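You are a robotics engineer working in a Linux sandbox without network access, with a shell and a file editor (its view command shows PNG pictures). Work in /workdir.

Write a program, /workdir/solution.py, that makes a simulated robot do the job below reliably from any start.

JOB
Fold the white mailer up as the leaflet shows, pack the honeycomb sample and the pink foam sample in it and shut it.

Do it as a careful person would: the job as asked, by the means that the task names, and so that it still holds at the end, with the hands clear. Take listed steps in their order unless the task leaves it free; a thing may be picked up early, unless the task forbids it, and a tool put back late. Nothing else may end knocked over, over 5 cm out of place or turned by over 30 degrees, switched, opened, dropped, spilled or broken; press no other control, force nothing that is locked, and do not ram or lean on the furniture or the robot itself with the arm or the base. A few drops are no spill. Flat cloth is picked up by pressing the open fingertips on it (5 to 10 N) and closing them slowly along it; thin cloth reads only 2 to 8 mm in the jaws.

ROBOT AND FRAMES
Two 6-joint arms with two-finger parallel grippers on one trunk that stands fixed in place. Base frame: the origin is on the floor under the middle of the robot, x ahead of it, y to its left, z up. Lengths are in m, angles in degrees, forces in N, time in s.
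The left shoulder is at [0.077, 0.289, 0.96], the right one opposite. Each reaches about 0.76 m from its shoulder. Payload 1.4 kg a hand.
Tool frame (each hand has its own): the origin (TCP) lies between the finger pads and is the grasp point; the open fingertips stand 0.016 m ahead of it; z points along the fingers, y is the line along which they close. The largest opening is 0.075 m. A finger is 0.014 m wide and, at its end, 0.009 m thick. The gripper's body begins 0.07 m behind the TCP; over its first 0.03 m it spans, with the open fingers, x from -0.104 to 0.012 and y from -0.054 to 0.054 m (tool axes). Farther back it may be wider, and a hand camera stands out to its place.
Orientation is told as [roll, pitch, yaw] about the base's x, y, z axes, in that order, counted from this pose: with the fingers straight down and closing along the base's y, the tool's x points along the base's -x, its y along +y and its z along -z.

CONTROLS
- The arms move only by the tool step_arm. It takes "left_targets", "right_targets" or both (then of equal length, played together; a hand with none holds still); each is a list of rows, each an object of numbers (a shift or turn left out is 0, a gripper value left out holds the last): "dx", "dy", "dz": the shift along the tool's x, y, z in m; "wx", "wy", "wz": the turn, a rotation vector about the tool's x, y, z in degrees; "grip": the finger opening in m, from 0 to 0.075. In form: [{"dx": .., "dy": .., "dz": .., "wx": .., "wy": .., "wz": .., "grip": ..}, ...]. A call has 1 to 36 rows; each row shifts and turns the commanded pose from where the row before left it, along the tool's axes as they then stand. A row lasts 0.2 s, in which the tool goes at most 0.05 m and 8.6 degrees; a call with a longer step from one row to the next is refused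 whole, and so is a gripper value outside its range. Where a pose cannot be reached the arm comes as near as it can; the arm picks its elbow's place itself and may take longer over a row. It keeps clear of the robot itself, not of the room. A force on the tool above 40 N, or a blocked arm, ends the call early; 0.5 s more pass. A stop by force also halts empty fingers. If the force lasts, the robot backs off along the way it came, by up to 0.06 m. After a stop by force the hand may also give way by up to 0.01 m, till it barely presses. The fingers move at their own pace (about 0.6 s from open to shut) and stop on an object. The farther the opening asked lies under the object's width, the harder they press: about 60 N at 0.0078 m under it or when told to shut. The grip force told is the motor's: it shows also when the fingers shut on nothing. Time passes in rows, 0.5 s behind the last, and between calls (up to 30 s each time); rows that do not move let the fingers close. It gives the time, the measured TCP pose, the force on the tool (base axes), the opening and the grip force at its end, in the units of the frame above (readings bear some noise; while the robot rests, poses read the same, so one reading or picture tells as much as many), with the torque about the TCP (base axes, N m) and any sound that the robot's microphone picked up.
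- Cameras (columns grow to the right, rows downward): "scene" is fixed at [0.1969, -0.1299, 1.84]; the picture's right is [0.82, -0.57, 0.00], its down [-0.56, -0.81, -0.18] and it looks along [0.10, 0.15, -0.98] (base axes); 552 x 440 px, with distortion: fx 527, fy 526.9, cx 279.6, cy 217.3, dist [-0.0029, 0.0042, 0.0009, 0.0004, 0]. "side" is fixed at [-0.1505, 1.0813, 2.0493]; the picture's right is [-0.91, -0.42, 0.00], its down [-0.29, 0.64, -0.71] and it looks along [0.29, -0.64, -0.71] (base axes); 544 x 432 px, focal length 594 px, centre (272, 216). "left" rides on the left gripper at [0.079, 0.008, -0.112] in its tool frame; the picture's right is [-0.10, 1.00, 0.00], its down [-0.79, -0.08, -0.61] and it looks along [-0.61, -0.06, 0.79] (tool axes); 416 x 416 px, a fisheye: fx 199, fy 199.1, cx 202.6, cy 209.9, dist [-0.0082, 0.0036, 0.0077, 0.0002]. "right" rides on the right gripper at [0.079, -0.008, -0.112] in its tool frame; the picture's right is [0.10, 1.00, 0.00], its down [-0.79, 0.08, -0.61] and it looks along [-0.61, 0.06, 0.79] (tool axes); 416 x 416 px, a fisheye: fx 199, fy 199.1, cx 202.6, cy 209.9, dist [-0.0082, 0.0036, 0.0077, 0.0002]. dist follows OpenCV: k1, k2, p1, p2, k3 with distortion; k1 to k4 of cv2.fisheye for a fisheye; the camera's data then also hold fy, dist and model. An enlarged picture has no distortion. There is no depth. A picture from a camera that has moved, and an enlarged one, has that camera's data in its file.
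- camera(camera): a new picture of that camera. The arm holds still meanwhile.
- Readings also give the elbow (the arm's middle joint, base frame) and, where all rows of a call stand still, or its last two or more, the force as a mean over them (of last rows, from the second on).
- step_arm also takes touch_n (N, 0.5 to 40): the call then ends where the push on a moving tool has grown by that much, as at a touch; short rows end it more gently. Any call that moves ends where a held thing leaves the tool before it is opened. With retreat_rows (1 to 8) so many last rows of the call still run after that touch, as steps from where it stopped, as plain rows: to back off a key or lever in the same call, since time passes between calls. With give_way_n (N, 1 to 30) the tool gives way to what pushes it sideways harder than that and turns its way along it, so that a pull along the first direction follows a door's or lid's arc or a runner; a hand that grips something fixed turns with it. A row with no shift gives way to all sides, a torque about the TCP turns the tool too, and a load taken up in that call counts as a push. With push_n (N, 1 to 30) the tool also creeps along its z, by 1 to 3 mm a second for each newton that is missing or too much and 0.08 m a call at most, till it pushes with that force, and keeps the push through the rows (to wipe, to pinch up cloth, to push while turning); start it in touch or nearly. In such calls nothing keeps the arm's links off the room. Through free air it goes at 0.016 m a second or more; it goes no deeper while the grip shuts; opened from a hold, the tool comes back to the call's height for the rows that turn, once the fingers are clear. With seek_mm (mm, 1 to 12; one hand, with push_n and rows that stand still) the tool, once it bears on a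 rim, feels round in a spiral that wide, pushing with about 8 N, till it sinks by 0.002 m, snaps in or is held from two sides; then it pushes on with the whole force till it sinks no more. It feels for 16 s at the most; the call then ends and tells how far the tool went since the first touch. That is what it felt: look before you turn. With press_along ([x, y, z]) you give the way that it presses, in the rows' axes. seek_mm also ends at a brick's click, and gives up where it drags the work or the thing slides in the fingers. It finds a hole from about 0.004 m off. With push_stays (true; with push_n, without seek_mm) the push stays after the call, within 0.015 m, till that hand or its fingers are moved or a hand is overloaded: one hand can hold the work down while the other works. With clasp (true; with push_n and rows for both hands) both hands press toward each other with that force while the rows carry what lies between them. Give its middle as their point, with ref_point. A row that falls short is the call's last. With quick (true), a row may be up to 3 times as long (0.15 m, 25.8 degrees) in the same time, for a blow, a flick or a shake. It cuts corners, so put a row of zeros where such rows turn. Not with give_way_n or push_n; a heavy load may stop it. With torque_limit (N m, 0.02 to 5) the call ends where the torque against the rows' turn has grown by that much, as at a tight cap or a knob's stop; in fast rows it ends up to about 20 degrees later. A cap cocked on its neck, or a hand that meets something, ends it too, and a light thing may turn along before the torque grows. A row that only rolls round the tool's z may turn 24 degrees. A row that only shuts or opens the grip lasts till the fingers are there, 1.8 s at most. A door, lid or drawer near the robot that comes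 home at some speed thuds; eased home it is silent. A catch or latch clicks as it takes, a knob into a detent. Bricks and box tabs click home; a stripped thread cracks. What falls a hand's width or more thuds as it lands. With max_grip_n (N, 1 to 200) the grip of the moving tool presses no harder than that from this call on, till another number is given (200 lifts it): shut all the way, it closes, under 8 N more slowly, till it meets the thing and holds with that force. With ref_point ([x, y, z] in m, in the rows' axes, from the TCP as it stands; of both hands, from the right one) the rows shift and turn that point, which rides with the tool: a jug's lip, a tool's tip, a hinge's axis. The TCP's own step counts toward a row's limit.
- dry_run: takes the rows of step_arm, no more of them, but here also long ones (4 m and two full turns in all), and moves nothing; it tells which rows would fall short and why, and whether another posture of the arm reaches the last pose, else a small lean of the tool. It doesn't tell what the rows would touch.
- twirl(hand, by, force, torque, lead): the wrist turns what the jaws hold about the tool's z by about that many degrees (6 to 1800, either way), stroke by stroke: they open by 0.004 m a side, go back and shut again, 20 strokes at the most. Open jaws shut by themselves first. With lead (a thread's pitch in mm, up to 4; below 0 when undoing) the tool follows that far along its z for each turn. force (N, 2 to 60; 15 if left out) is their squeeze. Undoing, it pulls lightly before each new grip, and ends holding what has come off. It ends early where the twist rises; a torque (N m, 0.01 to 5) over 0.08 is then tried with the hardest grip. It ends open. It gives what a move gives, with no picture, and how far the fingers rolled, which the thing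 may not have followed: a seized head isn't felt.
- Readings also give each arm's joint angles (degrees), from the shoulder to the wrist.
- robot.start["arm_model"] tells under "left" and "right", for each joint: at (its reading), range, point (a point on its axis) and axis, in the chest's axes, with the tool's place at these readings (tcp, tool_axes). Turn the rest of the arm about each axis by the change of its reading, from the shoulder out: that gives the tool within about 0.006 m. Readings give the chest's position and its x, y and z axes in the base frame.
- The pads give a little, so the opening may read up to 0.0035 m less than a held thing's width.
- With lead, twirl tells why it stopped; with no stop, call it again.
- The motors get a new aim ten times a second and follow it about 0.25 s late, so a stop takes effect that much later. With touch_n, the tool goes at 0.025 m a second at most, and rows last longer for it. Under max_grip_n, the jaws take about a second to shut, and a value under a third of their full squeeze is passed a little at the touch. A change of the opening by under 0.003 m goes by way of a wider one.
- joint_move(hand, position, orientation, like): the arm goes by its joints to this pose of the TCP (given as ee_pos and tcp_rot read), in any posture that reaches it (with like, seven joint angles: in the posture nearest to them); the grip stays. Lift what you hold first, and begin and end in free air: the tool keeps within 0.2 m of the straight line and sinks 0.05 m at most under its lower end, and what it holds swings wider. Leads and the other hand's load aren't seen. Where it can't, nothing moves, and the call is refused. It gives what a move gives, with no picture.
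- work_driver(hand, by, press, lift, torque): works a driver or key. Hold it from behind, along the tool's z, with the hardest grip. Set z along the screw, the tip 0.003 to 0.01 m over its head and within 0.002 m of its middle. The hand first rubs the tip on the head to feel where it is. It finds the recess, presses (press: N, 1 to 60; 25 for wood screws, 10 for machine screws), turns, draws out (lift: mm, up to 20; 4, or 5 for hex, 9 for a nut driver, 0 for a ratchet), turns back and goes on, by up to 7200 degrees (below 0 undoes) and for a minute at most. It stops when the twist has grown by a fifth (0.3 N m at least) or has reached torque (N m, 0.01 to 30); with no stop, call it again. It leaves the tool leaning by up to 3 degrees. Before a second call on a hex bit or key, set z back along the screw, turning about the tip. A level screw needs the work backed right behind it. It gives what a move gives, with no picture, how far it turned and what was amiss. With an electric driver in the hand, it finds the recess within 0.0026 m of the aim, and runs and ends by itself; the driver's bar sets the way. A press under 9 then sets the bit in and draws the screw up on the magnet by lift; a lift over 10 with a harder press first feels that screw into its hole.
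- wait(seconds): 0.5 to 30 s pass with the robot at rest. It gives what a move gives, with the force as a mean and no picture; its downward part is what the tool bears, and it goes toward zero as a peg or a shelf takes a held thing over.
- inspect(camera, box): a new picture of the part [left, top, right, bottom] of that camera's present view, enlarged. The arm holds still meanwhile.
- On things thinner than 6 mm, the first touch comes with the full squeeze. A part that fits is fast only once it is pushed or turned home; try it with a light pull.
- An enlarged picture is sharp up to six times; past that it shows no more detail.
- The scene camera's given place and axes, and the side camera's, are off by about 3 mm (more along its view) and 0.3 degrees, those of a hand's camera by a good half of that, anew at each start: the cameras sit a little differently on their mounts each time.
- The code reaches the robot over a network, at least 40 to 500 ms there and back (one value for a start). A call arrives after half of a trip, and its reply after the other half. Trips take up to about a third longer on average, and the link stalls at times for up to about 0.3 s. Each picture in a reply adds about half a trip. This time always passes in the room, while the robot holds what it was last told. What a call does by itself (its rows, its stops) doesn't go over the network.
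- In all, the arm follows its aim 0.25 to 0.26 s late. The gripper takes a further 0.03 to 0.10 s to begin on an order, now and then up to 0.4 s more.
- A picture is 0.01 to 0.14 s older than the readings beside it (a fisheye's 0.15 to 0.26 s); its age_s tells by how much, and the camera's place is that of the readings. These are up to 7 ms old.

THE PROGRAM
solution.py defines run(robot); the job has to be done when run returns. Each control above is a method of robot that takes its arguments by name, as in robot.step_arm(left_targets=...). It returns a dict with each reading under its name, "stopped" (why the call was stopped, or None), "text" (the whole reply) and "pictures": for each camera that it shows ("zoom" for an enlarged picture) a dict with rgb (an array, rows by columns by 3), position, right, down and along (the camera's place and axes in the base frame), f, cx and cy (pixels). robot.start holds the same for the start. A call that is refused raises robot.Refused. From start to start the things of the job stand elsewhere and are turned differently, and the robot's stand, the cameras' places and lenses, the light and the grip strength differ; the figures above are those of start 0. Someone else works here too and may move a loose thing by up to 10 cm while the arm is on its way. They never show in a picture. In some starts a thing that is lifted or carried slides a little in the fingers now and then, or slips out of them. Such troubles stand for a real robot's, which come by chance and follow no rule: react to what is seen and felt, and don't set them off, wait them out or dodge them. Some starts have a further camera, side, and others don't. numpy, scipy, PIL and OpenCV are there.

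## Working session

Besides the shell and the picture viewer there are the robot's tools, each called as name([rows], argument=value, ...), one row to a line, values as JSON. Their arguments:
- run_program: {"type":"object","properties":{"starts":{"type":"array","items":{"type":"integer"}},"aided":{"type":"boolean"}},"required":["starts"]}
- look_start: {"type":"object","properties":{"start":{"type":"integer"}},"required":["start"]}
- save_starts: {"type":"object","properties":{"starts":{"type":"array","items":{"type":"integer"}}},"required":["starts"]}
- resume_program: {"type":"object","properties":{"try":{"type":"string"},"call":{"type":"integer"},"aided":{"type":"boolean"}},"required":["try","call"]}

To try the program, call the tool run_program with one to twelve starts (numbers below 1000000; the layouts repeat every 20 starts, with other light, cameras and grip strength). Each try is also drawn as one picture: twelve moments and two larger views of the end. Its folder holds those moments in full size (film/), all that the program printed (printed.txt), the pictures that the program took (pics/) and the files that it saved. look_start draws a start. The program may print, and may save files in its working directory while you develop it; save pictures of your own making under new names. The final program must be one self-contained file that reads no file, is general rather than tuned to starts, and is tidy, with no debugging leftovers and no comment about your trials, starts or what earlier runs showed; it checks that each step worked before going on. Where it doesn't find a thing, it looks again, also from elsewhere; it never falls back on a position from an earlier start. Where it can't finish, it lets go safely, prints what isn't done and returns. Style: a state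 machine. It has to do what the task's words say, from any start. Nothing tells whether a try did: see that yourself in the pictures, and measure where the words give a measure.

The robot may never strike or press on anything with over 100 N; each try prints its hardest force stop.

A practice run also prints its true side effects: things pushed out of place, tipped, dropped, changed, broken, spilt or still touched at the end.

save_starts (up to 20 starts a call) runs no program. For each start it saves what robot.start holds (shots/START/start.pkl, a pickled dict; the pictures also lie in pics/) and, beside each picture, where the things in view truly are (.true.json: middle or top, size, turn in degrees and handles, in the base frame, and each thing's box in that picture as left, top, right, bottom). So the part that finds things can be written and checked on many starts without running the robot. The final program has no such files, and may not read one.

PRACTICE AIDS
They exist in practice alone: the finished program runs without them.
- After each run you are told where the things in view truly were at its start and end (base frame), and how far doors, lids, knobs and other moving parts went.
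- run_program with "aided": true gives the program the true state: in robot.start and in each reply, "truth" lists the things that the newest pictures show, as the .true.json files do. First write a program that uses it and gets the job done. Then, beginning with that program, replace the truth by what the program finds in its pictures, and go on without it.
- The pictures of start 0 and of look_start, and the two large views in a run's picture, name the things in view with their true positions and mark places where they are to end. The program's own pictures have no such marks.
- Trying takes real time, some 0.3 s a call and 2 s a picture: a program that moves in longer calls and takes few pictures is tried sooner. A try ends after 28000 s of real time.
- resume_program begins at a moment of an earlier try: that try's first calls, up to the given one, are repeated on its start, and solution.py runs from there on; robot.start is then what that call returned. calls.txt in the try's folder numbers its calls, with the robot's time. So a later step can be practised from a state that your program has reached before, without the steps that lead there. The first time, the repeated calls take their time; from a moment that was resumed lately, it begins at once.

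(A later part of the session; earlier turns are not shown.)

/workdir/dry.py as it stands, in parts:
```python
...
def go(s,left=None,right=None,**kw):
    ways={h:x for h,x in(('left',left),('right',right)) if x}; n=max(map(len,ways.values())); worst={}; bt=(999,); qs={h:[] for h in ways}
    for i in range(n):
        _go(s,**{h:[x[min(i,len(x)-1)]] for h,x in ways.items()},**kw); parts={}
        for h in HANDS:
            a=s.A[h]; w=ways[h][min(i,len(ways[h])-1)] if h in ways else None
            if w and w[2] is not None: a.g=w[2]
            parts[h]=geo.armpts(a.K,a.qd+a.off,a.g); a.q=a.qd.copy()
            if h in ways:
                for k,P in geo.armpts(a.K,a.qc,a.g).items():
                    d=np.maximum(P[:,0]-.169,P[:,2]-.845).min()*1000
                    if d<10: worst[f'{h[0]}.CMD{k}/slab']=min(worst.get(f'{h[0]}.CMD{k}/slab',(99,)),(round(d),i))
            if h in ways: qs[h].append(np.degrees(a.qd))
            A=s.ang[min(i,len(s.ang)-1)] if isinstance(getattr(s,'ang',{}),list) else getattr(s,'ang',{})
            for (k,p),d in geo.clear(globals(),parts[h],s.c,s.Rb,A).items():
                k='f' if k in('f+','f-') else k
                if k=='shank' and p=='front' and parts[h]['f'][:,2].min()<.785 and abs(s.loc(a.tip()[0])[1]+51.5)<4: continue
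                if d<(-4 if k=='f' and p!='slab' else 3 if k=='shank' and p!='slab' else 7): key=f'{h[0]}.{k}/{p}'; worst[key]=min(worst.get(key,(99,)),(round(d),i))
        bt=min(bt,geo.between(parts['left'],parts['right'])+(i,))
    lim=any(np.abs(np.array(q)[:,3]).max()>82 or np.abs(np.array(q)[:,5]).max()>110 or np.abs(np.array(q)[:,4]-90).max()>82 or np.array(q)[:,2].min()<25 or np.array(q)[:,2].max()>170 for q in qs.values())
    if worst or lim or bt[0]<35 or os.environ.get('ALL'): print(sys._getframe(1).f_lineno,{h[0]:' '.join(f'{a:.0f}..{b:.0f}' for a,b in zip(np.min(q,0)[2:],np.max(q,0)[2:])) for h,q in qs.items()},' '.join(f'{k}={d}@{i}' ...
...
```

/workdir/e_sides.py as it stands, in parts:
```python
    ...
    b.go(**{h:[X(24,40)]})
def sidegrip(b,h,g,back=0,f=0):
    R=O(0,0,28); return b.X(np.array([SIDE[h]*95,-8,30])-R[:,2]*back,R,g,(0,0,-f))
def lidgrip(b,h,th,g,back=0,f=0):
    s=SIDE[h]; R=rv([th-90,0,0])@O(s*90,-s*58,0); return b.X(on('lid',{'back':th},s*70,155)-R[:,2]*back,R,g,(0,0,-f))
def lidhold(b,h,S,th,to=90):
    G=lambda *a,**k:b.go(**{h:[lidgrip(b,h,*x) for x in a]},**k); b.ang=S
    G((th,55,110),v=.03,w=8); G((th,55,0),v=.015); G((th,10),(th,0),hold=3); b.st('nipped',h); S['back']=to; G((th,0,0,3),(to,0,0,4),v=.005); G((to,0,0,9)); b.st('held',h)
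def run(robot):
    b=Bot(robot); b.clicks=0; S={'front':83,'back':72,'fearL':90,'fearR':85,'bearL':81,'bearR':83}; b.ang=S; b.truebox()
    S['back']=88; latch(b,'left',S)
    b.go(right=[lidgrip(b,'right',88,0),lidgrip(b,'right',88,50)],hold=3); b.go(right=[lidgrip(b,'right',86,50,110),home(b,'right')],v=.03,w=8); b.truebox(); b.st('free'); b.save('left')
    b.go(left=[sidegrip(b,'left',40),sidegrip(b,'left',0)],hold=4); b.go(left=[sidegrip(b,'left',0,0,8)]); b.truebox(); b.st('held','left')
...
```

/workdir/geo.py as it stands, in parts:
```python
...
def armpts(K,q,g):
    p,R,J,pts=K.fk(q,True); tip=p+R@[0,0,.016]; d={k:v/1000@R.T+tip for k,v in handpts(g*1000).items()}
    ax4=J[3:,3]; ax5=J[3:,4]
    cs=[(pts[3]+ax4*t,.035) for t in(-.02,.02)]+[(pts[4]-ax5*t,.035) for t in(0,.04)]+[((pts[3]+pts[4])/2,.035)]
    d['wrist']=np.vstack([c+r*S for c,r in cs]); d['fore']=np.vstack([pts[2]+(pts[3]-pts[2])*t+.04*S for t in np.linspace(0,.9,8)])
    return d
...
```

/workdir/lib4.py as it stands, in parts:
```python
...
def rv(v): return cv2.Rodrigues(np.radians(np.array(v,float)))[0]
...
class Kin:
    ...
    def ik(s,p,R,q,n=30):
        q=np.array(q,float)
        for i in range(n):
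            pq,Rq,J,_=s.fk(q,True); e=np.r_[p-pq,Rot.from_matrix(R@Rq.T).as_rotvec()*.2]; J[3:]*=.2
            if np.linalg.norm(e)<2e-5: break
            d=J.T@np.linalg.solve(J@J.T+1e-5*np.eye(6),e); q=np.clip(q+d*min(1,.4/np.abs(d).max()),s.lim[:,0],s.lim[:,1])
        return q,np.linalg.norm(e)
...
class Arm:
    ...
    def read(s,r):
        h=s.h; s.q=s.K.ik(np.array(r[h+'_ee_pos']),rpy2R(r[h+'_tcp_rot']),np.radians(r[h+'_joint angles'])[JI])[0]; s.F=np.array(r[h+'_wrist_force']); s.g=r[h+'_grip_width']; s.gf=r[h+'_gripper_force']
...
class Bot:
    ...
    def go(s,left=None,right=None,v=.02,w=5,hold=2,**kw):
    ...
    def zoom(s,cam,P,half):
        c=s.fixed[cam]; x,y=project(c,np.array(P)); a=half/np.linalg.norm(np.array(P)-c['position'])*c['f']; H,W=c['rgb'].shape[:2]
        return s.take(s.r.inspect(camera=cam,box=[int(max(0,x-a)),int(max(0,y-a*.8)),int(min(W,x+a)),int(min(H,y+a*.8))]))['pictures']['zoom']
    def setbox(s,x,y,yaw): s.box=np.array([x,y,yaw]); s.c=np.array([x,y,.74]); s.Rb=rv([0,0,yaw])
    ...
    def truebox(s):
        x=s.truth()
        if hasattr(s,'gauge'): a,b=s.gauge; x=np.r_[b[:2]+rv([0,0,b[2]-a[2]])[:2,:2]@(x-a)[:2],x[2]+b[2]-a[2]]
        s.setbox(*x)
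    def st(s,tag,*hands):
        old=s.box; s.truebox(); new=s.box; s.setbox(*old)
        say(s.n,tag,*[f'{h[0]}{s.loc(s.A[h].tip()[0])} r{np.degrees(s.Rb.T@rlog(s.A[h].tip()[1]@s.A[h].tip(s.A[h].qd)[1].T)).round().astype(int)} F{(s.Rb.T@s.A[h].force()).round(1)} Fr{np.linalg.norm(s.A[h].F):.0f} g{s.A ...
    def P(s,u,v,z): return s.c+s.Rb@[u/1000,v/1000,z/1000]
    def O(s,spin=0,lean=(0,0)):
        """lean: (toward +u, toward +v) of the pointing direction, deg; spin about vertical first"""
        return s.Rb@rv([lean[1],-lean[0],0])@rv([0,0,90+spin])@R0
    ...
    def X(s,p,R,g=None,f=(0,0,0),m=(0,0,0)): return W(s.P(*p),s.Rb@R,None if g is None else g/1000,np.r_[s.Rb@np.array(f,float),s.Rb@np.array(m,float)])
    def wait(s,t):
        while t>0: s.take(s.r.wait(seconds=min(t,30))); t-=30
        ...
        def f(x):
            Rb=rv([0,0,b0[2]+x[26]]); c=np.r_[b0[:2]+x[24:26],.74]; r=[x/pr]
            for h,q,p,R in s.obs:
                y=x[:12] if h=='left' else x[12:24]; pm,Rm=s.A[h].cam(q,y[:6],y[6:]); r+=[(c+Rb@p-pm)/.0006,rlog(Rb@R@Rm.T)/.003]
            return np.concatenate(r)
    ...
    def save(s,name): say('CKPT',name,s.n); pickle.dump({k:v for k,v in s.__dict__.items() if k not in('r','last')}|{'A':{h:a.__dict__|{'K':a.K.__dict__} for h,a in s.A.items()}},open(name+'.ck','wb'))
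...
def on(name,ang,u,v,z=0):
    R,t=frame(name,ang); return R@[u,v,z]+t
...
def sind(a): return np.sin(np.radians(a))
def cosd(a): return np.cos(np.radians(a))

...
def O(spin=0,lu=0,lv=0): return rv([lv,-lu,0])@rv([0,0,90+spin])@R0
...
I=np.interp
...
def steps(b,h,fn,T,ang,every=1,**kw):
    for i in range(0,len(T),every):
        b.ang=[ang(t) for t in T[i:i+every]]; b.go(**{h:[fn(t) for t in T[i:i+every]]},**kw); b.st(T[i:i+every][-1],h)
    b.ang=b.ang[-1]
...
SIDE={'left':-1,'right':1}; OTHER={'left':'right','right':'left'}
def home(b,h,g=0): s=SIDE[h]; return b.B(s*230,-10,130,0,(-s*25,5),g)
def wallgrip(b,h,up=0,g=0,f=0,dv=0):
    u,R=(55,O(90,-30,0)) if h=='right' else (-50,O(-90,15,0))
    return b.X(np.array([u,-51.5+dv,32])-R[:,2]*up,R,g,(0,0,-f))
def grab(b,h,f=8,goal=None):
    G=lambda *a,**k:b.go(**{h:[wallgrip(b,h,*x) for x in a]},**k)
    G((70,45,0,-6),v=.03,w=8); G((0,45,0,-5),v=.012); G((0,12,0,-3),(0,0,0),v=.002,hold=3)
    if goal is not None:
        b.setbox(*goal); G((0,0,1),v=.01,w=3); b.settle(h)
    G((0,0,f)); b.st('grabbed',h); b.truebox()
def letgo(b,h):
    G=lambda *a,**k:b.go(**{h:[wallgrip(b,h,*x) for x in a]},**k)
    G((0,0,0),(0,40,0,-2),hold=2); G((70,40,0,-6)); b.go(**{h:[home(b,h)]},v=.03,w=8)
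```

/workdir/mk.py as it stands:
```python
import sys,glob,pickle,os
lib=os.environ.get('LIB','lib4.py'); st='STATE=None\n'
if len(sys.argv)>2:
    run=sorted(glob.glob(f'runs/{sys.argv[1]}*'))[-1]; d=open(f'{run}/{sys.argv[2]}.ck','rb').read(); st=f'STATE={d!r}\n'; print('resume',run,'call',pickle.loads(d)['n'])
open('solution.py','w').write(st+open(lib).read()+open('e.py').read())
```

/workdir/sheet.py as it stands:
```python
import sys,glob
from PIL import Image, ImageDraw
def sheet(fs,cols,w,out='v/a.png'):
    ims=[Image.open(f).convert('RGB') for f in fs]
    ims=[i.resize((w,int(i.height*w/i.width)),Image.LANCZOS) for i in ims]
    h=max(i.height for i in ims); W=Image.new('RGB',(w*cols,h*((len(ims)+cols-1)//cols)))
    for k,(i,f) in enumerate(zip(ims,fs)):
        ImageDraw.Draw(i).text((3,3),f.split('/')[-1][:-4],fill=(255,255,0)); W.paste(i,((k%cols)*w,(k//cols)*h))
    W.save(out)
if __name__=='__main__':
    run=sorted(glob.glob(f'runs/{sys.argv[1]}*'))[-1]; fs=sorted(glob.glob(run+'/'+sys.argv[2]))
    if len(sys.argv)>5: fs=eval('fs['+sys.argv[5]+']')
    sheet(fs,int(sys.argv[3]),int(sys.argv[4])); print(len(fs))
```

```bash
cd /workdir
cat > e.py <<'E'
LEAN={'left':50,'right':58}
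def lidR(h): s=SIDE[h]; return O(s*90,-s*LEAN[h],0)
def lidgrip(b,h,th,g,back=0,f=0):
    s=SIDE[h]; R=rv([th-90,0,0])@lidR(h); return b.X(on('lid',{'back':th},s*68,155)-R[:,2]*back,R,g,(0,0,-f))
def tuckpinch(b,S,top=108,ga=90):
    h='right'; A=lambda t:S|{'tuck':t}
    def at(t,g=None,back=0,M=0):
        R=rv([S['back']-90+t,0,0])@O(90,-ga,0); return b.X(on('tuck',A(t),64,209.9+26)-R[:,2]*back,R,g,(0,0,0),(M,0,0))
    b.ang=S; b.go(right=[at(0,50,70)],v=.03,w=8); b.go(right=[at(0,50)],v=.015); b.go(right=[at(0,10),at(0,0)],hold=3); b.st('pinched',h)
    steps(b,h,lambda t:at(t,M=.2),list(range(6,top+1,6)),A,3,w=4); b.zoom('side',b.P(0,0,90),.2); b.st('held',h); rest=round(.58*(top-12))
    T=range(top,rest,-6); b.ang=[A(t) for t in T]; b.go(right=[at(t) for t in T]); S['tuck']=rest; b.ang=S
    b.go(right=[at(rest,40)],hold=3); b.go(right=[at(rest,40,70)]); b.truebox(); b.st('rest',h)
def wingpose(b,h,S,x,D,g,f=(0,0)):
    s=SIDE[h]; T=rv([S['back']-90,0,0]); return b.X(on('lid',S,s*(87.2+x),166,D-(g/2+4.5 if g>30 else 0)),T@lidR(h),g,T@[s*f[0],-f[1],0])
def wingclamp(b,h,S,g=42,r=38):
    k='wing'+h[0].upper(); A=lambda t:S|{k:t}; b.ang=S; P=lambda *a:wingpose(b,h,S,*a)
    def at(t):
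        if t>90: return P(I(t,[90,140],[7,-30]),I(t,[90,110,140],[r,r-2,r-5]),g,(-2.5,I(t,[90,140],[0,-1.2])))
        F=I(t,[0,12],[0,2.5]); return P(r*cosd(t)+7*sind(t),r*sind(t)-7*cosd(t),g,(-F*sind(t),F*cosd(t)))
    b.go(**{h:[P(110,-20,g),P(r,-16,g)]},v=.03,w=8)
    steps(b,h,at,list(range(0,141,10)),A,3,v=.01); b.ang=A(160)
    b.go(**{h:[P(-30,6,14)]},v=.002,hold=3); b.st('clamped',h); S[k]=160
def run(robot):
    b=Bot(robot); S={'front':84,'back':88}|{k+s:90 for k in('fear','bear','outer','top','inner') for s in'LR'}; b.ang=S; b.truebox()
    G=lambda *a,**k:b.go(left=[lidgrip(b,'left',88,*x) for x in a],**k)
    G((55,110),v=.03,w=8); G((55,0),v=.015); G((10,),(0,),hold=3); G((0,0,6)); b.truebox(); b.st('held','left')
    tuckpinch(b,S); b.save('tuck'); wingclamp(b,'right',S)
    b.go(right=[wingpose(b,'right',S,-30,6,14)[:3]+(np.array([0,0,-5.,0,0,0]),)]); G((0,),(50,),hold=3); G((50,80)); b.truebox()
    wingclamp(b,'left',S); b.zoom('side',b.P(0,0,90),.2); b.wait(10); b.st('held',*HANDS); b.save('clamped')
    b.go(**{h:[wingpose(b,h,S,-30,40,50)] for h in HANDS},v=.003,hold=3); S['wingL']=S['wingR']=92; b.ang=S
    b.go(**{h:[wingpose(b,h,S,10,42,50),wingpose(b,h,S,70,42,50)] for h in HANDS},v=.01); b.truebox(); b.st('rest'); b.zoom('side',b.P(0,0,90),.2); b.save('flaps')
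E
./dd 050 sides
```

```text
   ! ik short left 15.3 [ -29.   50.   68.   88.   46. -116.]
   ! ik short left 6.6 [ -27.   34.   95.   75.   45. -116.]
resume runs/050_start19 call 243
```

```bash
cd /workdir; ALL=1 python dry.py 050 sides | cut -c1-220
```

```text
25 {'l': '83..83 87..87 45..45 -116..-116'}  
25 {'l': '104..104 56..56 41..41 -98..-98'}  
25 {'l': '104..104 56..56 41..41 -98..-98'} l.shank/lid=-1@1 l.shank/tuck=-1@1 l.shank/wingL=-1@1 
25 {'l': '104..104 56..56 41..41 -98..-98'} l.shank/lid=-1@0 l.shank/tuck=-1@0 l.shank/wingL=-1@0 
9 {'r': '111..111 -66..-66 18..18 1..1'} l.shank/lid=-1@0 l.shank/tuck=-1@0 l.shank/wingL=-1@0 
9 {'r': '102..102 -61..-61 26..26 1..1'} l.shank/lid=-1@0 l.shank/tuck=-1@0 l.shank/wingL=-1@0 
9 {'r': '102..102 -61..-61 26..26 1..1'} l.shank/lid=-1@0 l.shank/tuck=-1@0 l.shank/wingL=-1@0 r.shank/tuck=-1@1 
335 {'r': '104..108 -65..-62 27..28 -17..-5'} l.shank/lid=-1@0 l.shank/tuck=-1@0 l.shank/wingL=-1@0 r.shank/tuck=-1@0 
335 {'r': '110..113 -69..-66 28..29 -35..-23'} l.shank/lid=-1@0 l.shank/tuck=-1@0 l.shank/wingL=-1@0 r.shank/tuck=-1@0 
335 {'r': '115..117 -74..-71 29..30 -53..-41'} l.shank/lid=-1@0 l.shank/tuck=-1@0 l.shank/wingL=-1@0 r.shank/tuck=-1@0 
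335 {'r': '118..119 -79..-75 30..31 -71..-59'} l.shank/lid=-1@0 l.shank/tuck=-1@0 l.shank/wingL=-1@0 r.shank/tuck=-1@0 
335 {'r': '119..120 -83..-80 31..31 -89..-77'} l.shank/lid=-1@0 l.shank/tuck=-1@0 l.shank/wingL=-1@0 r.shank/tuck=-1@0 
335 {'r': '118..119 -85..-84 31..31 -107..-95'} l.shank/lid=-1@0 l.shank/tuck=-1@0 l.shank/wingL=-1@0 r.shank/tuck=-1@0 
11 {'r': '118..120 -85..-75 30..31 -107..-59'} l.shank/lid=-1@0 l.shank/tuck=-1@0 l.shank/wingL=-1@0 r.shank/tuck=-1@0 
12 {'r': '118..118 -74..-74 30..30 -55..-55'} l.shank/lid=-1@0 l.shank/tuck=-1@0 l.shank/wingL=-1@0 
12 {'r': '126..126 -79..-79 21..21 -55..-55'} l.shank/lid=-1@0 l.shank/tuck=-1@0 l.shank/wingL=-1@0 
20 {'r': '74..77 22..32 34..38 -63..-51'} l.shank/lid=-1@0 l.shank/tuck=-1@0 l.shank/wingL=-1@0 
335 {'r': '77..82 17..20 38..38 -50..-49'} l.shank/lid=-1@0 l.shank/tuck=-1@0 l.shank/wingL=-1@0 r.shank/wingR=-1@0 
335 {'r': '85..88 13..16 39..39 -49..-47'} l.shank/lid=-1@0 l.shank/tuck=-1@0 l.shank/wingL=-1@0 r.shank/wingR=2@0 
335 {'r': '89..90 10..12 40..41 -46..-44'} l.shank/lid=-1@0 l.shank/tuck=-1@0 l.shank/wingL=-1@0 
335 {'r': '87..90 9..9 41..42 -43..-41'} l.shank/lid=-1@0 l.shank/tuck=-1@0 l.shank/wingL=-1@0 
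335 {'r': '82..85 9..9 43..43 -40..-39'} l.shank/lid=-1@0 l.shank/tuck=-1@0 l.shank/wingL=-1@0 r.shank/tuck=1@2 
22 {'r': '82..82 9..9 43..43 -39..-39'} l.shank/lid=-1@0 l.shank/tuck=-1@0 l.shank/wingL=-1@0 r.shank/lid=0@0 r.shank/tuck=-1@0 r.shank/wingR=0@0 
28 {'r': '82..82 9..9 43..43 -39..-39'} l.shank/lid=-1@0 l.shank/tuck=-1@0 l.shank/wingL=-1@0 r.shank/lid=0@0 r.shank/tuck=-1@0 r.shank/wingR=0@0 
25 {'l': '104..104 56..56 41..41 -98..-98'} l.shank/lid=-1@0 l.shank/tuck=-1@0 l.shank/wingL=-1@0 r.shank/lid=0@0 r.shank/tuck=-1@0 r.shank/wingR=0@0 
25 {'l': '90..90 79..79 44..44 -112..-112'} r.shank/lid=0@0 r.shank/tuck=-1@0 r.shank/wingR=0@0 
   ! ik short left 15.3 [ -29.   50.   68.   88.   46. -116.]
20 {'l': '68..83 73..88 43..46 -116..-109'} r.shank/lid=0@0 r.shank/tuck=-1@0 r.shank/wingR=0@0 
335 {'l': '86..90 71..72 43..43 -110..-109'} l.shank/wingL=-1@0 r.shank/lid=0@0 r.shank/tuck=-1@0 r.shank/wingR=0@0 
335 {'l': '92..97 68..70 43..43 -110..-109'} l.shank/wingL=1@0 r.shank/lid=0@0 r.shank/tuck=-1@0 r.shank/wingR=0@0 
335 {'l': '99..102 64..67 42..43 -108..-106'} r.shank/lid=0@0 r.shank/tuck=-1@0 r.shank/wingR=0@0 
335 {'l': '103..104 60..63 41..42 -105..-101'} r.shank/lid=0@0 r.shank/tuck=-1@0 r.shank/wingR=0@0 
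335 {'l': '105..106 55..58 41..41 -99..-95'} l.shank/wingL=2@1 r.shank/lid=0@0 r.shank/tuck=-1@0 r.shank/wingR=0@0 l.shank/tuck=-1@2 
22 {'l': '105..105 55..55 41..41 -95..-95'} l.shank/lid=0@0 l.shank/tuck=-1@0 l.shank/wingL=0@0 r.shank/lid=0@0 r.shank/tuck=-1@0 r.shank/wingR=0@0 
30 {'l': '106..106 55..55 41..41 -95..-95', 'r': '83..83 8..8 44..44 -39..-39'} l.shank/tuck=0@0 
   ! ik short left 6.6 [ -27.   34.   95.   75.   45. -116.]
31 {'l': '95..103 63..75 42..45 -116..-105', 'r': '90..96 9..14 37..41 -52..-43'}  
```

```bash
cd /workdir; cat > k6.py <<'E'
from k1 import *
def marg(h,box,poses):
    q=None; m=99
    for p,R in poses:
        c=np.array([box[0],box[1],.74]); Rb=rv([0,0,box[2]]); K=KK[h]
        if q is None: q=np.radians([(0 if h=='left' else 40),35,95,20,50,0])
        q,e=K.ik(c+Rb@np.array(p)/1000-Rb@R@TIP,Rb@R,q,40); d=np.degrees(q)
        if e>1e-4: return -9
        m=min(m,np.degrees(np.minimum(q-K.lim[:,0],K.lim[:,1]-q))[3:].min(),d[2]-25,172-d[2],min(np.maximum(Q[:,0]-.169,Q[:,2]-.845).min() for Q in geo.armpts(K,q,.04).values())*1000)
    return round(m)
for x in(.36,.39,.42):
 for y in(.0,.05,.1,.15):
  out=[]
  for yaw in(-90,-80):
    box=(x,y,yaw)
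    tp=[[(on('tuck',{'back':88,'tuck':t},64,236),rv([t-2,0,0])@O(90,-ga,0)) for t in range(0,110,12)] for ga in(90,)]
    out.append([marg('right',box,t) for t in tp]+[marg(h,box,[((SIDE[h]*u,v,116),O(SIDE[h]*90,-SIDE[h]*ln,0)) for u,v in((57,50),(95,35),(125,85),(160,85))]) for h in HANDS for ln in(45,58)])
  print(x,y,out)
E
python k6.py
```

```text
0.36 0.0 [[-9, 37, 30, 37, 30], [-9, 45, 31, 25, 16]]
0.36 0.05 [[-9, 26, 17, 45, 31], [-9, 38, 30, 32, 28]]
0.36 0.1 [[-9, 16, 4, 46, 33], [-9, 26, 15, 37, 31]]
0.36 0.15 [[-9, 6, -9, 49, 36], [4, 15, 2, 40, 32]]
0.39 0.0 [[-9, 36, 30, 36, 30], [-9, 45, 31, 20, 14]]
0.39 0.05 [[-9, 27, 17, 44, 31], [1, 38, 30, 25, 25]]
0.39 0.1 [[-9, 17, 6, 46, 33], [5, 27, 18, 30, 30]]
0.39 0.15 [[2, 8, -9, 48, 36], [9, 17, 5, 26, 32]]
0.42 0.0 [[-9, 32, 30, 32, 30], [-9, 45, 31, 11, 4]]
0.42 0.05 [[-9, 25, 18, 39, 31], [2, 38, 30, 16, 15]]
0.42 0.1 [[2, 16, 7, 44, 33], [8, 28, 20, 16, 24]]
0.42 0.15 [[7, 7, -9, 40, 35], [12, 19, 8, -8, 21]]
```

```bash
cd /workdir; python - <<'E'
s=open('e.py').read()
s=s.replace("top=108,ga=90","top=102,ga=92").replace("LEAN={'left':50","LEAN={'left':50")
s=s.replace("    G=lambda *a,**k:b.go(left=[lidgrip","    grab(b,'right',2,(.40,.11,-82)); letgo(b,'right'); b.truebox()\n    G=lambda *a,**k:b.go(left=[lidgrip")
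s=s.replace("P(110,-20,g)","P(80,-20,g)").replace("G((50,80))","G((50,70))").replace("G((55,110),v","G((55,90),v")
open('e.py','w').write(s)
s=open('dry.py').read()
s=s.replace("if d<(-4 if","if k=='shank' and a.g<.02 and d>-2: continue\n                if d<(-4 if")
open('dry.py','w').write(s)
E
python dry.py 050 sides | cut -c1-200; python mk.py 050 sides
```

```text
9 {'r': '103..103 -88..-88 5..5 22..22'}  
335 {'r': '118..119 -82..-82 13..13 -89..-75'}  
335 {'r': '118..118 -82..-82 13..13 -103..-96'}  
11 {'r': '116..119 -82..-80 13..13 -103..-48'}  
   ! ik short right 15.5 [ 15.  47. 117. -91.   4. -34.]
12 {'r': '117..117 -91..-91 4..4 -34..-34'}  
335 {'r': '64..71 40..43 33..33 -69..-69'} r.shank/wingR=-1@0 
335 {'r': '73..78 34..38 33..33 -68..-66'} r.shank/wingR=2@0 
335 {'r': '79..81 24..25 36..36 -57..-55'} r.shank/tuck=2@2 
335 {'l': '90..94 54..56 41..41 -89..-88'} l.shank/wingL=-1@0 
335 {'l': '97..101 50..53 40..40 -88..-86'} l.shank/wingL=1@0 
335 {'l': '106..106 37..40 41..41 -75..-72'} l.shank/wingL=2@1 l.shank/tuck=-1@2 
31 {'l': '106..106 37..37 41..41 -72..-72', 'r': '80..80 23..23 36..36 -55..-55'} l.shank/tuck=-1@0 
resume runs/050_start19 call 243
```

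```bash
cd /workdir; sed -i 's/(.40,.11,-82)/(.40,.15,-85)/; s/ga=92/ga=89/; s/LEAN={.left.:50/LEAN={"left":47/; s/at(0,50,70)/at(0,50,50)/; s/at(rest,40,70)/at(rest,40,40)/' e.py; python dry.py 050 sides | cut -c1-200; python mk.py 050 sides
```

```text
335 {'r': '119..119 -82..-79 26..26 -89..-78'}  
335 {'r': '118..118 -85..-84 26..26 -101..-95'}  
11 {'r': '116..119 -85..-71 25..26 -101..-54'}  
335 {'r': '70..76 27..30 35..36 -58..-57'} r.shank/wingR=-1@0 
335 {'r': '78..82 22..25 36..36 -56..-54'} r.shank/wingR=2@0 
335 {'r': '79..82 15..16 39..40 -47..-45'} r.shank/tuck=2@2 
26 {'l': '97..97 51..51 43..43 -86..-86'} l.shank/tuck=1@1 
335 {'l': '79..84 66..67 44..44 -98..-98'} l.shank/wingL=-1@0 
335 {'l': '87..91 62..65 44..44 -98..-97'} l.shank/wingL=1@0 
335 {'l': '98..98 50..53 43..43 -87..-84'} l.shank/wingL=1@1 l.shank/tuck=-1@1 
31 {'l': '99..99 50..50 43..43 -84..-84', 'r': '80..80 15..15 40..40 -45..-45'} l.shank/tuck=-1@0 
resume runs/050_start19 call 243
```

```bash
cd /workdir; sed -i 's/s\*(87.2+x),166/s*(87.2+x),157/' e.py; python dry.py 050 sides | cut -c1-200 | grep tuck; python mk.py 050 sides
```

```text
26 {'l': '97..97 51..51 43..43 -86..-86'} l.shank/tuck=1@1 
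335 {'l': '99..99 49..51 43..43 -87..-84'} l.shank/wingL=1@1 l.shank/tuck=-1@1 
31 {'l': '100..100 48..48 43..43 -84..-84', 'r': '81..81 13..13 40..40 -45..-45'} l.shank/tuck=-1@0 
resume runs/050_start19 call 243
```

resume_program(try="050_start19", call=243, aided=true)

```text
start 19: the program ran to its end; ended at 747 s after 51 calls; force stops 0; side effects: none; picture: runs/052_start19/film.png
truly, at the start (base frame, m): white mailer middle [0.319, 0.122, 0.741], turned -91.0 degrees; honeycomb sample middle [0.42, -0.144, 0.749], turned 72.0 degrees; white mailer inside top [0.323, 0.122, 0.743], turned -91.0 degrees; pink foam sample middle [0.605, -0.082, 0.748], turned 38.0 degrees; white mailer front wall middle [0.238, 0.123, 0.741], turned to -0.0 degrees (shut 90.0, open 0.0); white mailer back wall middle [0.4, 0.121, 0.741], turned to -0.0 degrees (shut 90.0, open 0.0); white mailer left outer wall middle [0.32, 0.25, 0.741], turned to -0.0 degrees (shut 90.0, open 0.0); white mailer left front ear middle [0.241, 0.24, 0.741], turned to -0.0 degrees (shut 90.0, open 0.0); white mailer right outer wall middle [0.318, -0.006, 0.741], turned to -0.0 degrees (shut 90.0, open 0.0); white mailer left back ear middle [0.4, 0.238, 0.741], turned to 0.0 degrees (shut 90.0, open 0.0); white mailer right front ear middle [0.238, 0.005, 0.741], turned to -0.0 degrees (shut 90.0, open 0.0); white mailer left wall top middle [0.321, 0.283, 0.741], turned to -0.0 degrees (shut 90.0, open 0.0); white mailer right back ear middle [0.397, 0.004, 0.741], turned to 0.0 degrees (shut 90.0, open 0.0); white mailer right wall top middle [0.317, -0.039, 0.741], turned to -0.0 degrees (shut 90.0, open 0.0); white mailer lid middle [0.48, 0.12, 0.741],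 turned to -0.0 degrees (shut 90.0, open 0.0); white mailer left inner wall middle [0.321, 0.315, 0.741], turned to -0.0 degrees (shut 90.0, open 0.0)
truly, at the end (base frame, m): white mailer middle [0.286, 0.178, 0.741], turned -88.0 degrees; honeycomb sample middle [0.42, -0.144, 0.749], turned 72.0 degrees; white mailer inside top [0.29, 0.178, 0.743], turned -88.0 degrees; pink foam sample middle [0.605, -0.082, 0.748], turned 38.0 degrees; white mailer left lid wing middle [0.326, 0.288, 0.848], turned to 1.5 degrees (shut 90.0, open 0.0); white mailer right lid wing middle [0.326, 0.073, 0.845], turned to 26.1 degrees (shut 90.0, open 0.0); white mailer right back ear middle [0.323, 0.084, 0.772], turned to 89.7 degrees (shut 90.0, open 0.0); white mailer right wall top middle [0.29, 0.083, 0.801], turned to 81.3 degrees (shut 90.0, open 0.0); white mailer left back ear middle [0.315, 0.274, 0.772], turned to 89.5 degrees (shut 90.0, open 0.0); white mailer left wall top middle [0.283, 0.273, 0.801], turned to 80.1 degrees (shut 90.0, open 0.0); white mailer right outer wall middle [0.29, 0.079, 0.771], turned to 89.6 degrees (shut 90.0, open 0.0); white mailer right inner wall middle [0.29, 0.086, 0.773], turned to 98.0 degrees (shut 90.0, open 0.0); white mailer left outer wall middle [0.282, 0.276, 0.771], turned to 89.6 degrees (shut 90.0, open 0.0); white mailer left inner wall middle [0.283, 0.269, 0.773], turned to 99.1 degrees (shut 90.0, open 0.0); white mailer right front ear middle [0.261, 0.082, 0.769], turned to 89.5 degrees (shut 90.0, open 0.0); white mailer left front ear middle [0.254, 0.272, 0.769], turned to 89.5 degrees (shut 90.0, open 0.0)
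truly, parts that move: white mailer front wall turns from 90 (shut) to 0 (open) degrees: -0 at the start, -0 to 90.8 on the way, 90.7 at the end; white mailer back wall turns from 90 (shut) to 0 (open) degrees: -0 at the start, -0 to 87.7 on the way, 82.3 at the end; white mailer left outer wall turns from 90 (shut) to 0 (open) degrees: -0 at the start, -0 to 89.6 on the way, 89.6 at the end; white mailer left front ear turns from 90 (shut) to 0 (open) degrees: -0 at the start, -0 to 89.5 on the way, 89.5 at the end; white mailer right outer wall turns from 90 (shut) to 0 (open) degrees: -0 at the start, -0 to 90.5 on the way, 89.6 at the end; white mailer left back ear turns from 90 (shut) to 0 (open) degrees: 0 at the start, 0 to 89.5 on the way, 89.5 at the end; white mailer right front ear turns from 90 (shut) to 0 (open) degrees: -0 at the start, -0 to 89.5 on the way, 89.5 at the end; white mailer left wall top turns from 90 (shut) to 0 (open) degrees: -0 at the start, -0 to 80.1 on the way, 80.1 at the end
```

```bash
cd /workdir; ./lg 'fear|bear|outer|top|inner'; python sheet.py 052 'pics/*zoom.png' 3 520
```

```text
252 grabbed r[56.6 -52.5 32.2] F[0.7 -0.4 2.9] Fr6 g2.4/55 front=91 back=88 | box [-4. -4.] 0.4 
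259 held l[-68.8 55.1 99.5] F[0.6 0.5 4.5] Fr7 g2.4/55 front=91 back=88 | box [0. 0.] 0.0 
262 pinched r[63.1 59.4 185.9] F[-0.9 0.7 -0.9] Fr5 g1.7/55 front=91 back=88 | box [-0.2 -0.6] -0.2 
263 18 r[64.6 55. 186.8] F[1.2 -0.8 -1.9] Fr6 g2.7/55 front=91 back=88 lid=6 tuck=5 | box [0.3 3.2] -1.6 4
264 36 r[66.4 51.8 185.7] F[1. 0.1 -3.3] Fr8 g5.8/55 front=91 back=88 lid=9 tuck=8 | box [0.6 7.8] -3.2 5
265 54 r[67.1 50.1 184.2] F[0.5 1. -4.1] Fr8 g8.8/56 front=91 back=88 lid=14 wingL=2 tuck=11 | box [0.7 13. ] -4.7 8
266 72 r[69.5 51.5 179.6] F[-0. 2.4 -5.3] Fr11 g10.6/55 front=91 back=88 lid=30 wingL=2 tuck=14 | box [2. 27.5] -5.8 20
267 90 r[70.4 56.1 171.6] F[-2. 4.8 -6.9] Fr11 g11.5/55 front=91 back=88 lid=46 wingL=2 tuck=18 | box [2.9 48.2] -5.8 32
268 102 r[70.1 60.5 167.4] F[-4.5 7.2 -6.8] Fr13 g11.6/55 front=91 back=88 lid=48 tuck=29 | box [1.1 55.1] -5.4 35
269 held r[70.1 60.5 167.4] F[-4.5 7.2 -6.8] Fr13 g11.6/55 front=91 back=88 lid=48 tuck=29 | box [1.1 55.1] -5.4 35
272 rest r[101.7 40.6 173.3] F[0.7 -0.1 -0.3] Fr3 g39.8/0 front=91 back=87 lid=27 tuck=2 | box [0. 0.] 0.0 27
CKPT tuck 272
274 20 r[126.6 67.7 96.5] F[1.1 1.6 -0.5] Fr8 g41.6/0 front=91 back=87 lid=26 wingR=13 | box [-2.4 -8.6] -4.6 27
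275 50 r[120.8 55.3 98.4] F[3.3 1.2 0.8] Fr9 g41.6/0 front=91 back=87 lid=26 wingR=33 | box [-2.5 -7.9] -4.1 24
 ! 276 ['heard: click']
276 80 r[110.7 50.9 98.4] F[5.3 0.7 1.1] Fr8 g41.6/0 front=91 back=87 lid=26 wingR=47 | box [-7.5 -10.5] -3.4 22
277 110 r[100.9 56.7 99.1] F[7.6 0.3 1.3] Fr11 g41.6/0 front=91 back=87 lid=25 wingR=52 | box [-12. -10.4] -2.2 22
278 140 r[87.6 71.6 99.9] F[9.7 0.1 2.3] Fr11 g41.6/0 front=91 back=82 lid=24 wingR=53 | box [-15.6 -15.5] -2.2 22
279 clamped r[75.2 70.6 104.2] F[3.3 2.3 -0.2] Fr6 g13.5/0 front=91 back=82 lid=26 wingR=33 | box [-13.7 -13. ] 0.6 24
 ! ik short left 5.2 [-21. 41. 83. 78. 48. -116.]
284 20 l[-120.5 60.4 102.3] F[0.6 0.8 -2. ] Fr4 g42.3/0 front=91 back=82 lid=23 wingL=2 tuck=7 wingR=26 | box [2.7 -7.5] 4.5 
285 50 l[-108.2 41.9 106.5] F[0.6 -0.1 -1.5] Fr4 g42.3/0 front=91 back=82 lid=24 tuck=7 wingR=26 | box [7.4 -15.7] 9.2 
286 80 l[-92.1 37.9 108.4] F[-0.3 -0. 0. ] Fr4 g42.3/0 front=91 back=82 lid=24 tuck=7 wingR=26 | box [11.4 -19.1] 11.2 
287 110 l[-71.3 44.8 109.5] F[-0.4 -0.1 0.2] Fr3 g42.3/0 front=91 back=82 lid=24 tuck=7 wingR=26 | box [11.5 -19.3] 11.3 
288 140 l[-48.7 52.5 110.2] F[0.2 -0.1 -0.6] Fr3 g42.3/0 front=91 back=82 lid=24 tuck=7 wingR=26 | box [11.5 -19.3] 11.3 
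289 clamped l[-51. 48.7 109.5] F[1.8 0.1 -0.4] Fr3 g14.4/0 front=91 back=82 lid=24 tuck=7 wingR=26 | box [11.5 -19.3] 11.3 
291 held l[-51.3 49.4 109.5] F[1.8 0.1 -0.4] Fr2 g14.4/0 r[92.8 120.6 78.2] F[0.7 1.2 0.2] Fr1 g13.7/0 front=91 back=82 lid=24 tuck=7 wingR=26 | box [11.6 -19.3] 11.3 
CKPT clamped 291
 ! ik short left 13.8 [-23. 30. 101. 72. 49. -116.]
293 rest front=91 back=82 lid=25 tuck=7 wingR=26 | box [0. 0.] 0.0 
CKPT flaps 294
4
```

View /workdir/runs/052_start19/film.png

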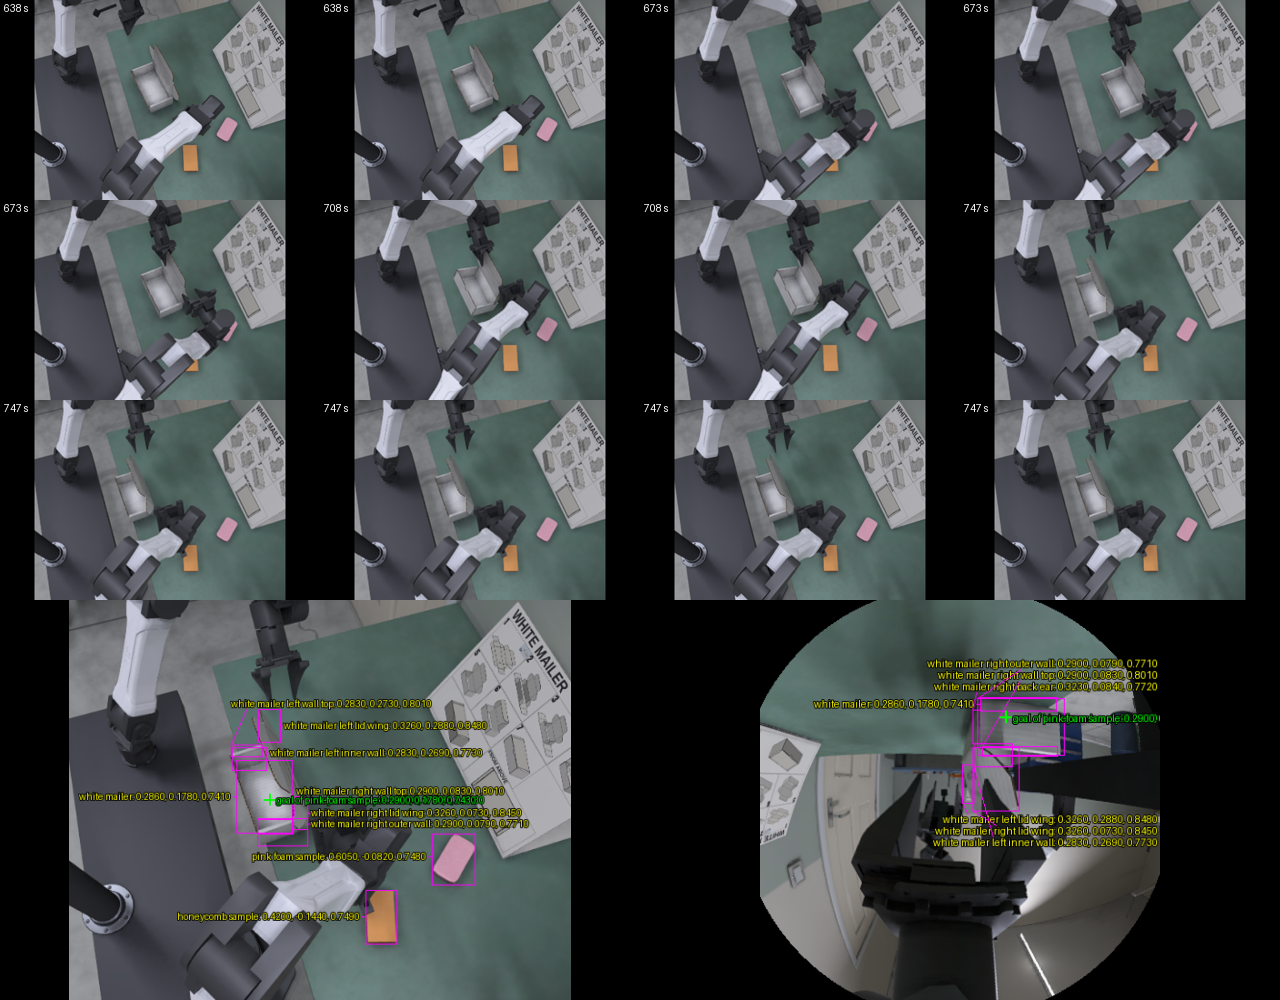

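```bash
cd /workdir
python - <<'E'
s=open('e.py').read()
a=s.index('def tuckpinch'); c=s.index('def wingpose')
s=s[:a]+'''def sidegrip(b,h,g,back=0,f=0):
    R=O(0,0,28); return b.X(np.array([SIDE[h]*95,-8,30])-R[:,2]*back,R,g,(0,0,-f))
def tuckwrench(b,S,top=115,ga=72):
    h='right'; A=lambda t:S|{'tuck':t}
    def at(t,g=None,back=0,M=0):
        R=rv([S['back']-90+t,0,0])@O(90,-I(t,[0,60],[ga,82]),0)@rv([0,0,139]); return b.X(on('tuck',A(t),64,209.9+I(t,[0,110],[29,32]))-R[:,2]*back+R[:,0]*2.5,R,g,(0,M*10,0),(M,0,0))
    b.ang=S; b.go(right=[at(0,48,50)],v=.03,w=8); b.go(right=[at(0,48)],v=.015); b.go(right=[at(0,22)],hold=3); b.st('pinched',h)
    steps(b,h,lambda t:at(t,M=I(t,[0,15,40,110],[0,.22,.14,.2])),list(range(5,top+1,5)),A,3,w=4); b.zoom('side',b.P(0,0,90),.2); b.wait(10); b.st('held',h); rest=round(.65*(top-12))
    T=range(top,rest,-6); b.ang=[A(t) for t in T]; b.go(right=[at(t) for t in T]); S['tuck']=rest; b.ang=S
    b.go(right=[at(rest,40)],hold=3); b.go(right=[at(rest,40,45)]); b.truebox(); b.st('rest',h)
'''+s[c:s.index('def run')]+'''def unclamp(b,h,S):
    b.zoom('side',b.P(0,0,90),.2); b.wait(10); b.st('held',h)
    b.go(**{h:[wingpose(b,h,S,-30,40,50)]},v=.003,hold=3); S['wing'+h[0].upper()]=92; b.ang=S
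    b.go(**{h:[wingpose(b,h,S,10,42,50),wingpose(b,h,S,55,42,50)]},v=.01); b.truebox(); b.st('rest')
def run(robot):
    b=Bot(robot); S={'front':84,'back':88}|{k+s:90 for k in('fear','bear','outer','top','inner') for s in'LR'}; b.ang=S; b.truebox()
    G=lambda *a,**k:b.go(left=[sidegrip(b,'left',*x) for x in a],**k)
    G((40,70),v=.03,w=8); G((40,),v=.012); G((0,),hold=4); b.setbox(.39,.13,-85); G((0,0,1),v=.01,w=3); G((0,0,10)); b.truebox(); b.st('held','left'); b.save('held')
    tuckwrench(b,S); b.save('tuck'); wingclamp(b,'right',S); unclamp(b,'right',S)
    G((0,),(40,),hold=3); G((40,70)); b.go(**{h:[home(b,h)] for h in HANDS},v=.03,w=8); b.truebox(); b.save('wingR'); S['front']=90; grab(b,'right',8)
    wingclamp(b,'left',S); unclamp(b,'left',S); letgo(b,'right'); b.truebox(); b.st('free')
    b.zoom('side',b.P(0,0,90),.2); b.save('flaps')
'''
open('e.py','w').write(s)
E
ALL=1 python dry.py 050 sides | cut -c1-200
```

```text
31 {'l': '149..149 15..15 96..96 13..13'}  
31 {'l': '149..149 -6..-6 96..96 11..11'}  
31 {'l': '149..149 -6..-6 96..96 11..11'}  
31 {'l': '139..139 -2..-2 101..101 21..21'}  
31 {'l': '139..139 -2..-2 101..101 21..21'}  
11 {'r': '88..88 11..11 21..21 85..85'}  
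11 {'r': '89..89 -2..-2 25..25 96..96'}  
11 {'r': '89..89 -2..-2 25..25 96..96'} r.shank/tuck=0@0 
335 {'r': '92..97 -20..-8 25..26 92..95'} r.shank/tuck=0@0 
335 {'r': '99..103 -35..-25 27..27 87..91'} r.shank/tuck=0@0 
335 {'r': '104..106 -48..-39 27..27 80..85'} r.shank/tuck=0@0 
335 {'r': '107..108 -58..-52 26..27 71..77'} r.shank/tuck=-1@2 l.body/tuck=2@2 
335 {'r': '109..111 -66..-61 27..27 60..68'} l.body/tuck=-1@0 r.shank/tuck=-1@0 
335 {'r': '112..113 -73..-68 28..28 49..57'} l.body/tuck=-1@0 r.shank/tuck=-1@0 
335 {'r': '113..114 -81..-76 28..28 38..46'} l.body/tuck=-1@0 r.shank/tuck=-1@0 
335 {'r': '115..115 -85..-83 28..28 31..35'} l.body/tuck=-1@1 r.shank/tuck=-1@0 r.shank/wingR=2@0 
13 {'r': '110..115 -85..-65 27..28 31..62'} l.body/tuck=-1@0 r.shank/tuck=-1@0 r.shank/wingR=2@0 
14 {'r': '109..109 -62..-62 27..27 66..66'} l.body/tuck=0@0 r.shank/wingR=0@0 
14 {'r': '115..115 -62..-62 21..21 64..64'} l.body/tuck=0@0 
22 {'r': '72..73 30..38 33..35 -69..-61'} l.body/tuck=0@0 
335 {'r': '77..82 25..28 35..35 -60..-59'} l.body/tuck=0@0 r.shank/wingR=-1@0 
335 {'r': '85..89 20..23 35..36 -59..-57'} l.body/tuck=0@0 r.shank/wingR=2@0 
335 {'r': '90..92 16..18 36..37 -56..-53'} l.body/tuck=0@0 
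335 {'r': '90..92 13..14 37..38 -52..-50'} l.body/tuck=0@0 
335 {'r': '86..89 12..13 39..39 -49..-47'} l.body/tuck=0@0 r.shank/tuck=2@2 
24 {'r': '86..86 13..13 39..39 -47..-47'} l.body/tuck=0@0 
27 {'r': '87..87 12..12 39..39 -47..-47'} l.body/tuck=0@0 
28 {'r': '92..94 15..21 35..37 -61..-53'} l.body/tuck=0@0 
31 {'l': '139..139 -2..-2 101..101 21..21'} l.body/tuck=0@0 
31 {'l': '140..140 15..15 102..102 24..24'}  
34 {'l': '102..102 58..58 65..65 -17..-17', 'r': '95..95 42..42 66..66 15..15'}  
362 {'r': '100..100 27..27 67..67 -47..-47'}  
362 {'r': '98..98 17..17 68..68 -44..-44'}  
362 {'r': '96..97 17..18 68..68 -44..-44'}  
362 {'r': '96..96 18..18 68..68 -44..-44'}  
22 {'l': '77..84 62..70 44..45 -102..-94'}  
335 {'l': '87..91 59..61 44..44 -95..-94'} l.shank/wingL=-1@0 
335 {'l': '94..98 56..58 44..44 -94..-93'} l.shank/wingL=1@0 
335 {'l': '100..102 51..54 44..44 -92..-90'}  
335 {'l': '103..104 47..50 43..43 -88..-85'}  
335 {'l': '104..104 44..46 43..44 -83..-80'} l.shank/tuck=-1@1 l.shank/wingL=1@1 
24 {'l': '103..103 44..44 44..44 -80..-80'}  
27 {'l': '105..105 43..43 44..44 -80..-80'} l.shank/tuck=-1@0 
28 {'l': '99..103 51..59 44..44 -99..-89'}  
368 {'r': '96..97 18..18 68..68 -44..-44'}  
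368 {'r': '100..100 27..27 67..67 -47..-47'}  
369 {'r': '95..95 42..42 66..66 15..15'}  
```

```bash
cd /workdir; python - <<'E'
s=open('e.py').read()
s=s.replace("[ga,82]","[ga,86]").replace("top=115,ga","top=115,ga")
s=s[:s.index('def run')]+'''def wallgrip(b,h,up=0,g=0,f=0,dv=0,th=85):
    u,R=(55,O(90,-30,0)) if h=='right' else (-50,O(-90,15,0)); R=rv([90-th,0,0])@R
    return b.X(on('front',{'front':th},u,-82)+[0,dv/2,0]-R[:,2]*up,R,g,(0,0,-f))
def run(robot):
    b=Bot(robot); S={'front':85,'back':88}|{k+s:90 for k in('fear','bear','outer','top','inner') for s in'LR'}; b.ang=S; b.truebox()
    grab(b,'left',8,(.40,.13,-85)); b.save('held')
    tuckwrench(b,S); b.save('tuck'); wingclamp(b,'right',S); unclamp(b,'right',S)
    letgo(b,'left'); b.truebox(); b.save('wingR'); grab(b,'right',8)
    wingclamp(b,'left',S); unclamp(b,'left',S); letgo(b,'right'); b.truebox(); b.st('free')
    b.zoom('side',b.P(0,0,90),.2); b.save('flaps')
'''
s=s.replace("wingpose(b,h,S,55,42,50)]},v=.01);","wingpose(b,h,S,55,42,50)]},v=.01); b.go(**{h:[home(b,h)]},v=.03,w=8);")
open('e.py','w').write(s)
E
python dry.py 050 sides | cut -c1-200;  python mk.py 050 sides
```

```text
11 {'r': '85..85 0..0 24..24 96..96'} r.shank/tuck=0@0 
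335 {'r': '88..94 -20..-7 25..25 93..95'} r.shank/tuck=0@0 
335 {'r': '96..99 -37..-26 25..25 89..92'} r.shank/tuck=0@0 
335 {'r': '100..102 -50..-42 24..25 83..87'} r.shank/tuck=-1@2 
335 {'r': '102..102 -61..-54 22..23 75..80'} r.shank/tuck=-1@0 
335 {'r': '103..104 -65..-62 22..23 62..71'} r.shank/tuck=-1@0 
335 {'r': '105..107 -70..-67 23..23 50..58'} r.shank/tuck=-1@0 r.shank/wingR=3@2 
335 {'r': '107..108 -75..-72 23..23 37..45'} r.shank/tuck=-1@0 r.shank/wingR=1@2 
335 {'r': '109..109 -78..-76 23..23 28..33'} r.shank/tuck=-1@0 r.shank/wingR=0@1 r.shank/lid=2@1 
13 {'r': '104..109 -78..-65 22..23 28..64'} r.shank/lid=2@0 r.shank/tuck=-1@0 r.shank/wingR=0@0 
14 {'r': '103..103 -63..-63 22..22 69..69'} r.shank/wingR=-1@0 
335 {'r': '73..78 27..30 35..35 -61..-60'} r.shank/wingR=-1@0 
335 {'r': '81..85 22..26 35..35 -60..-58'} r.shank/wingR=2@0 
335 {'r': '83..85 14..15 38..39 -50..-48'} r.shank/tuck=2@2 
335 {'l': '83..88 60..62 44..44 -94..-94'} l.shank/wingL=-1@0 
335 {'l': '90..95 57..59 44..44 -94..-93'} l.shank/wingL=1@0 
335 {'l': '101..101 45..47 43..44 -83..-80'} l.shank/tuck=-1@1 l.shank/wingL=1@1 
27 {'l': '102..102 44..44 44..44 -80..-80'} l.shank/tuck=-1@0 
resume runs/050_start19 call 243
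```

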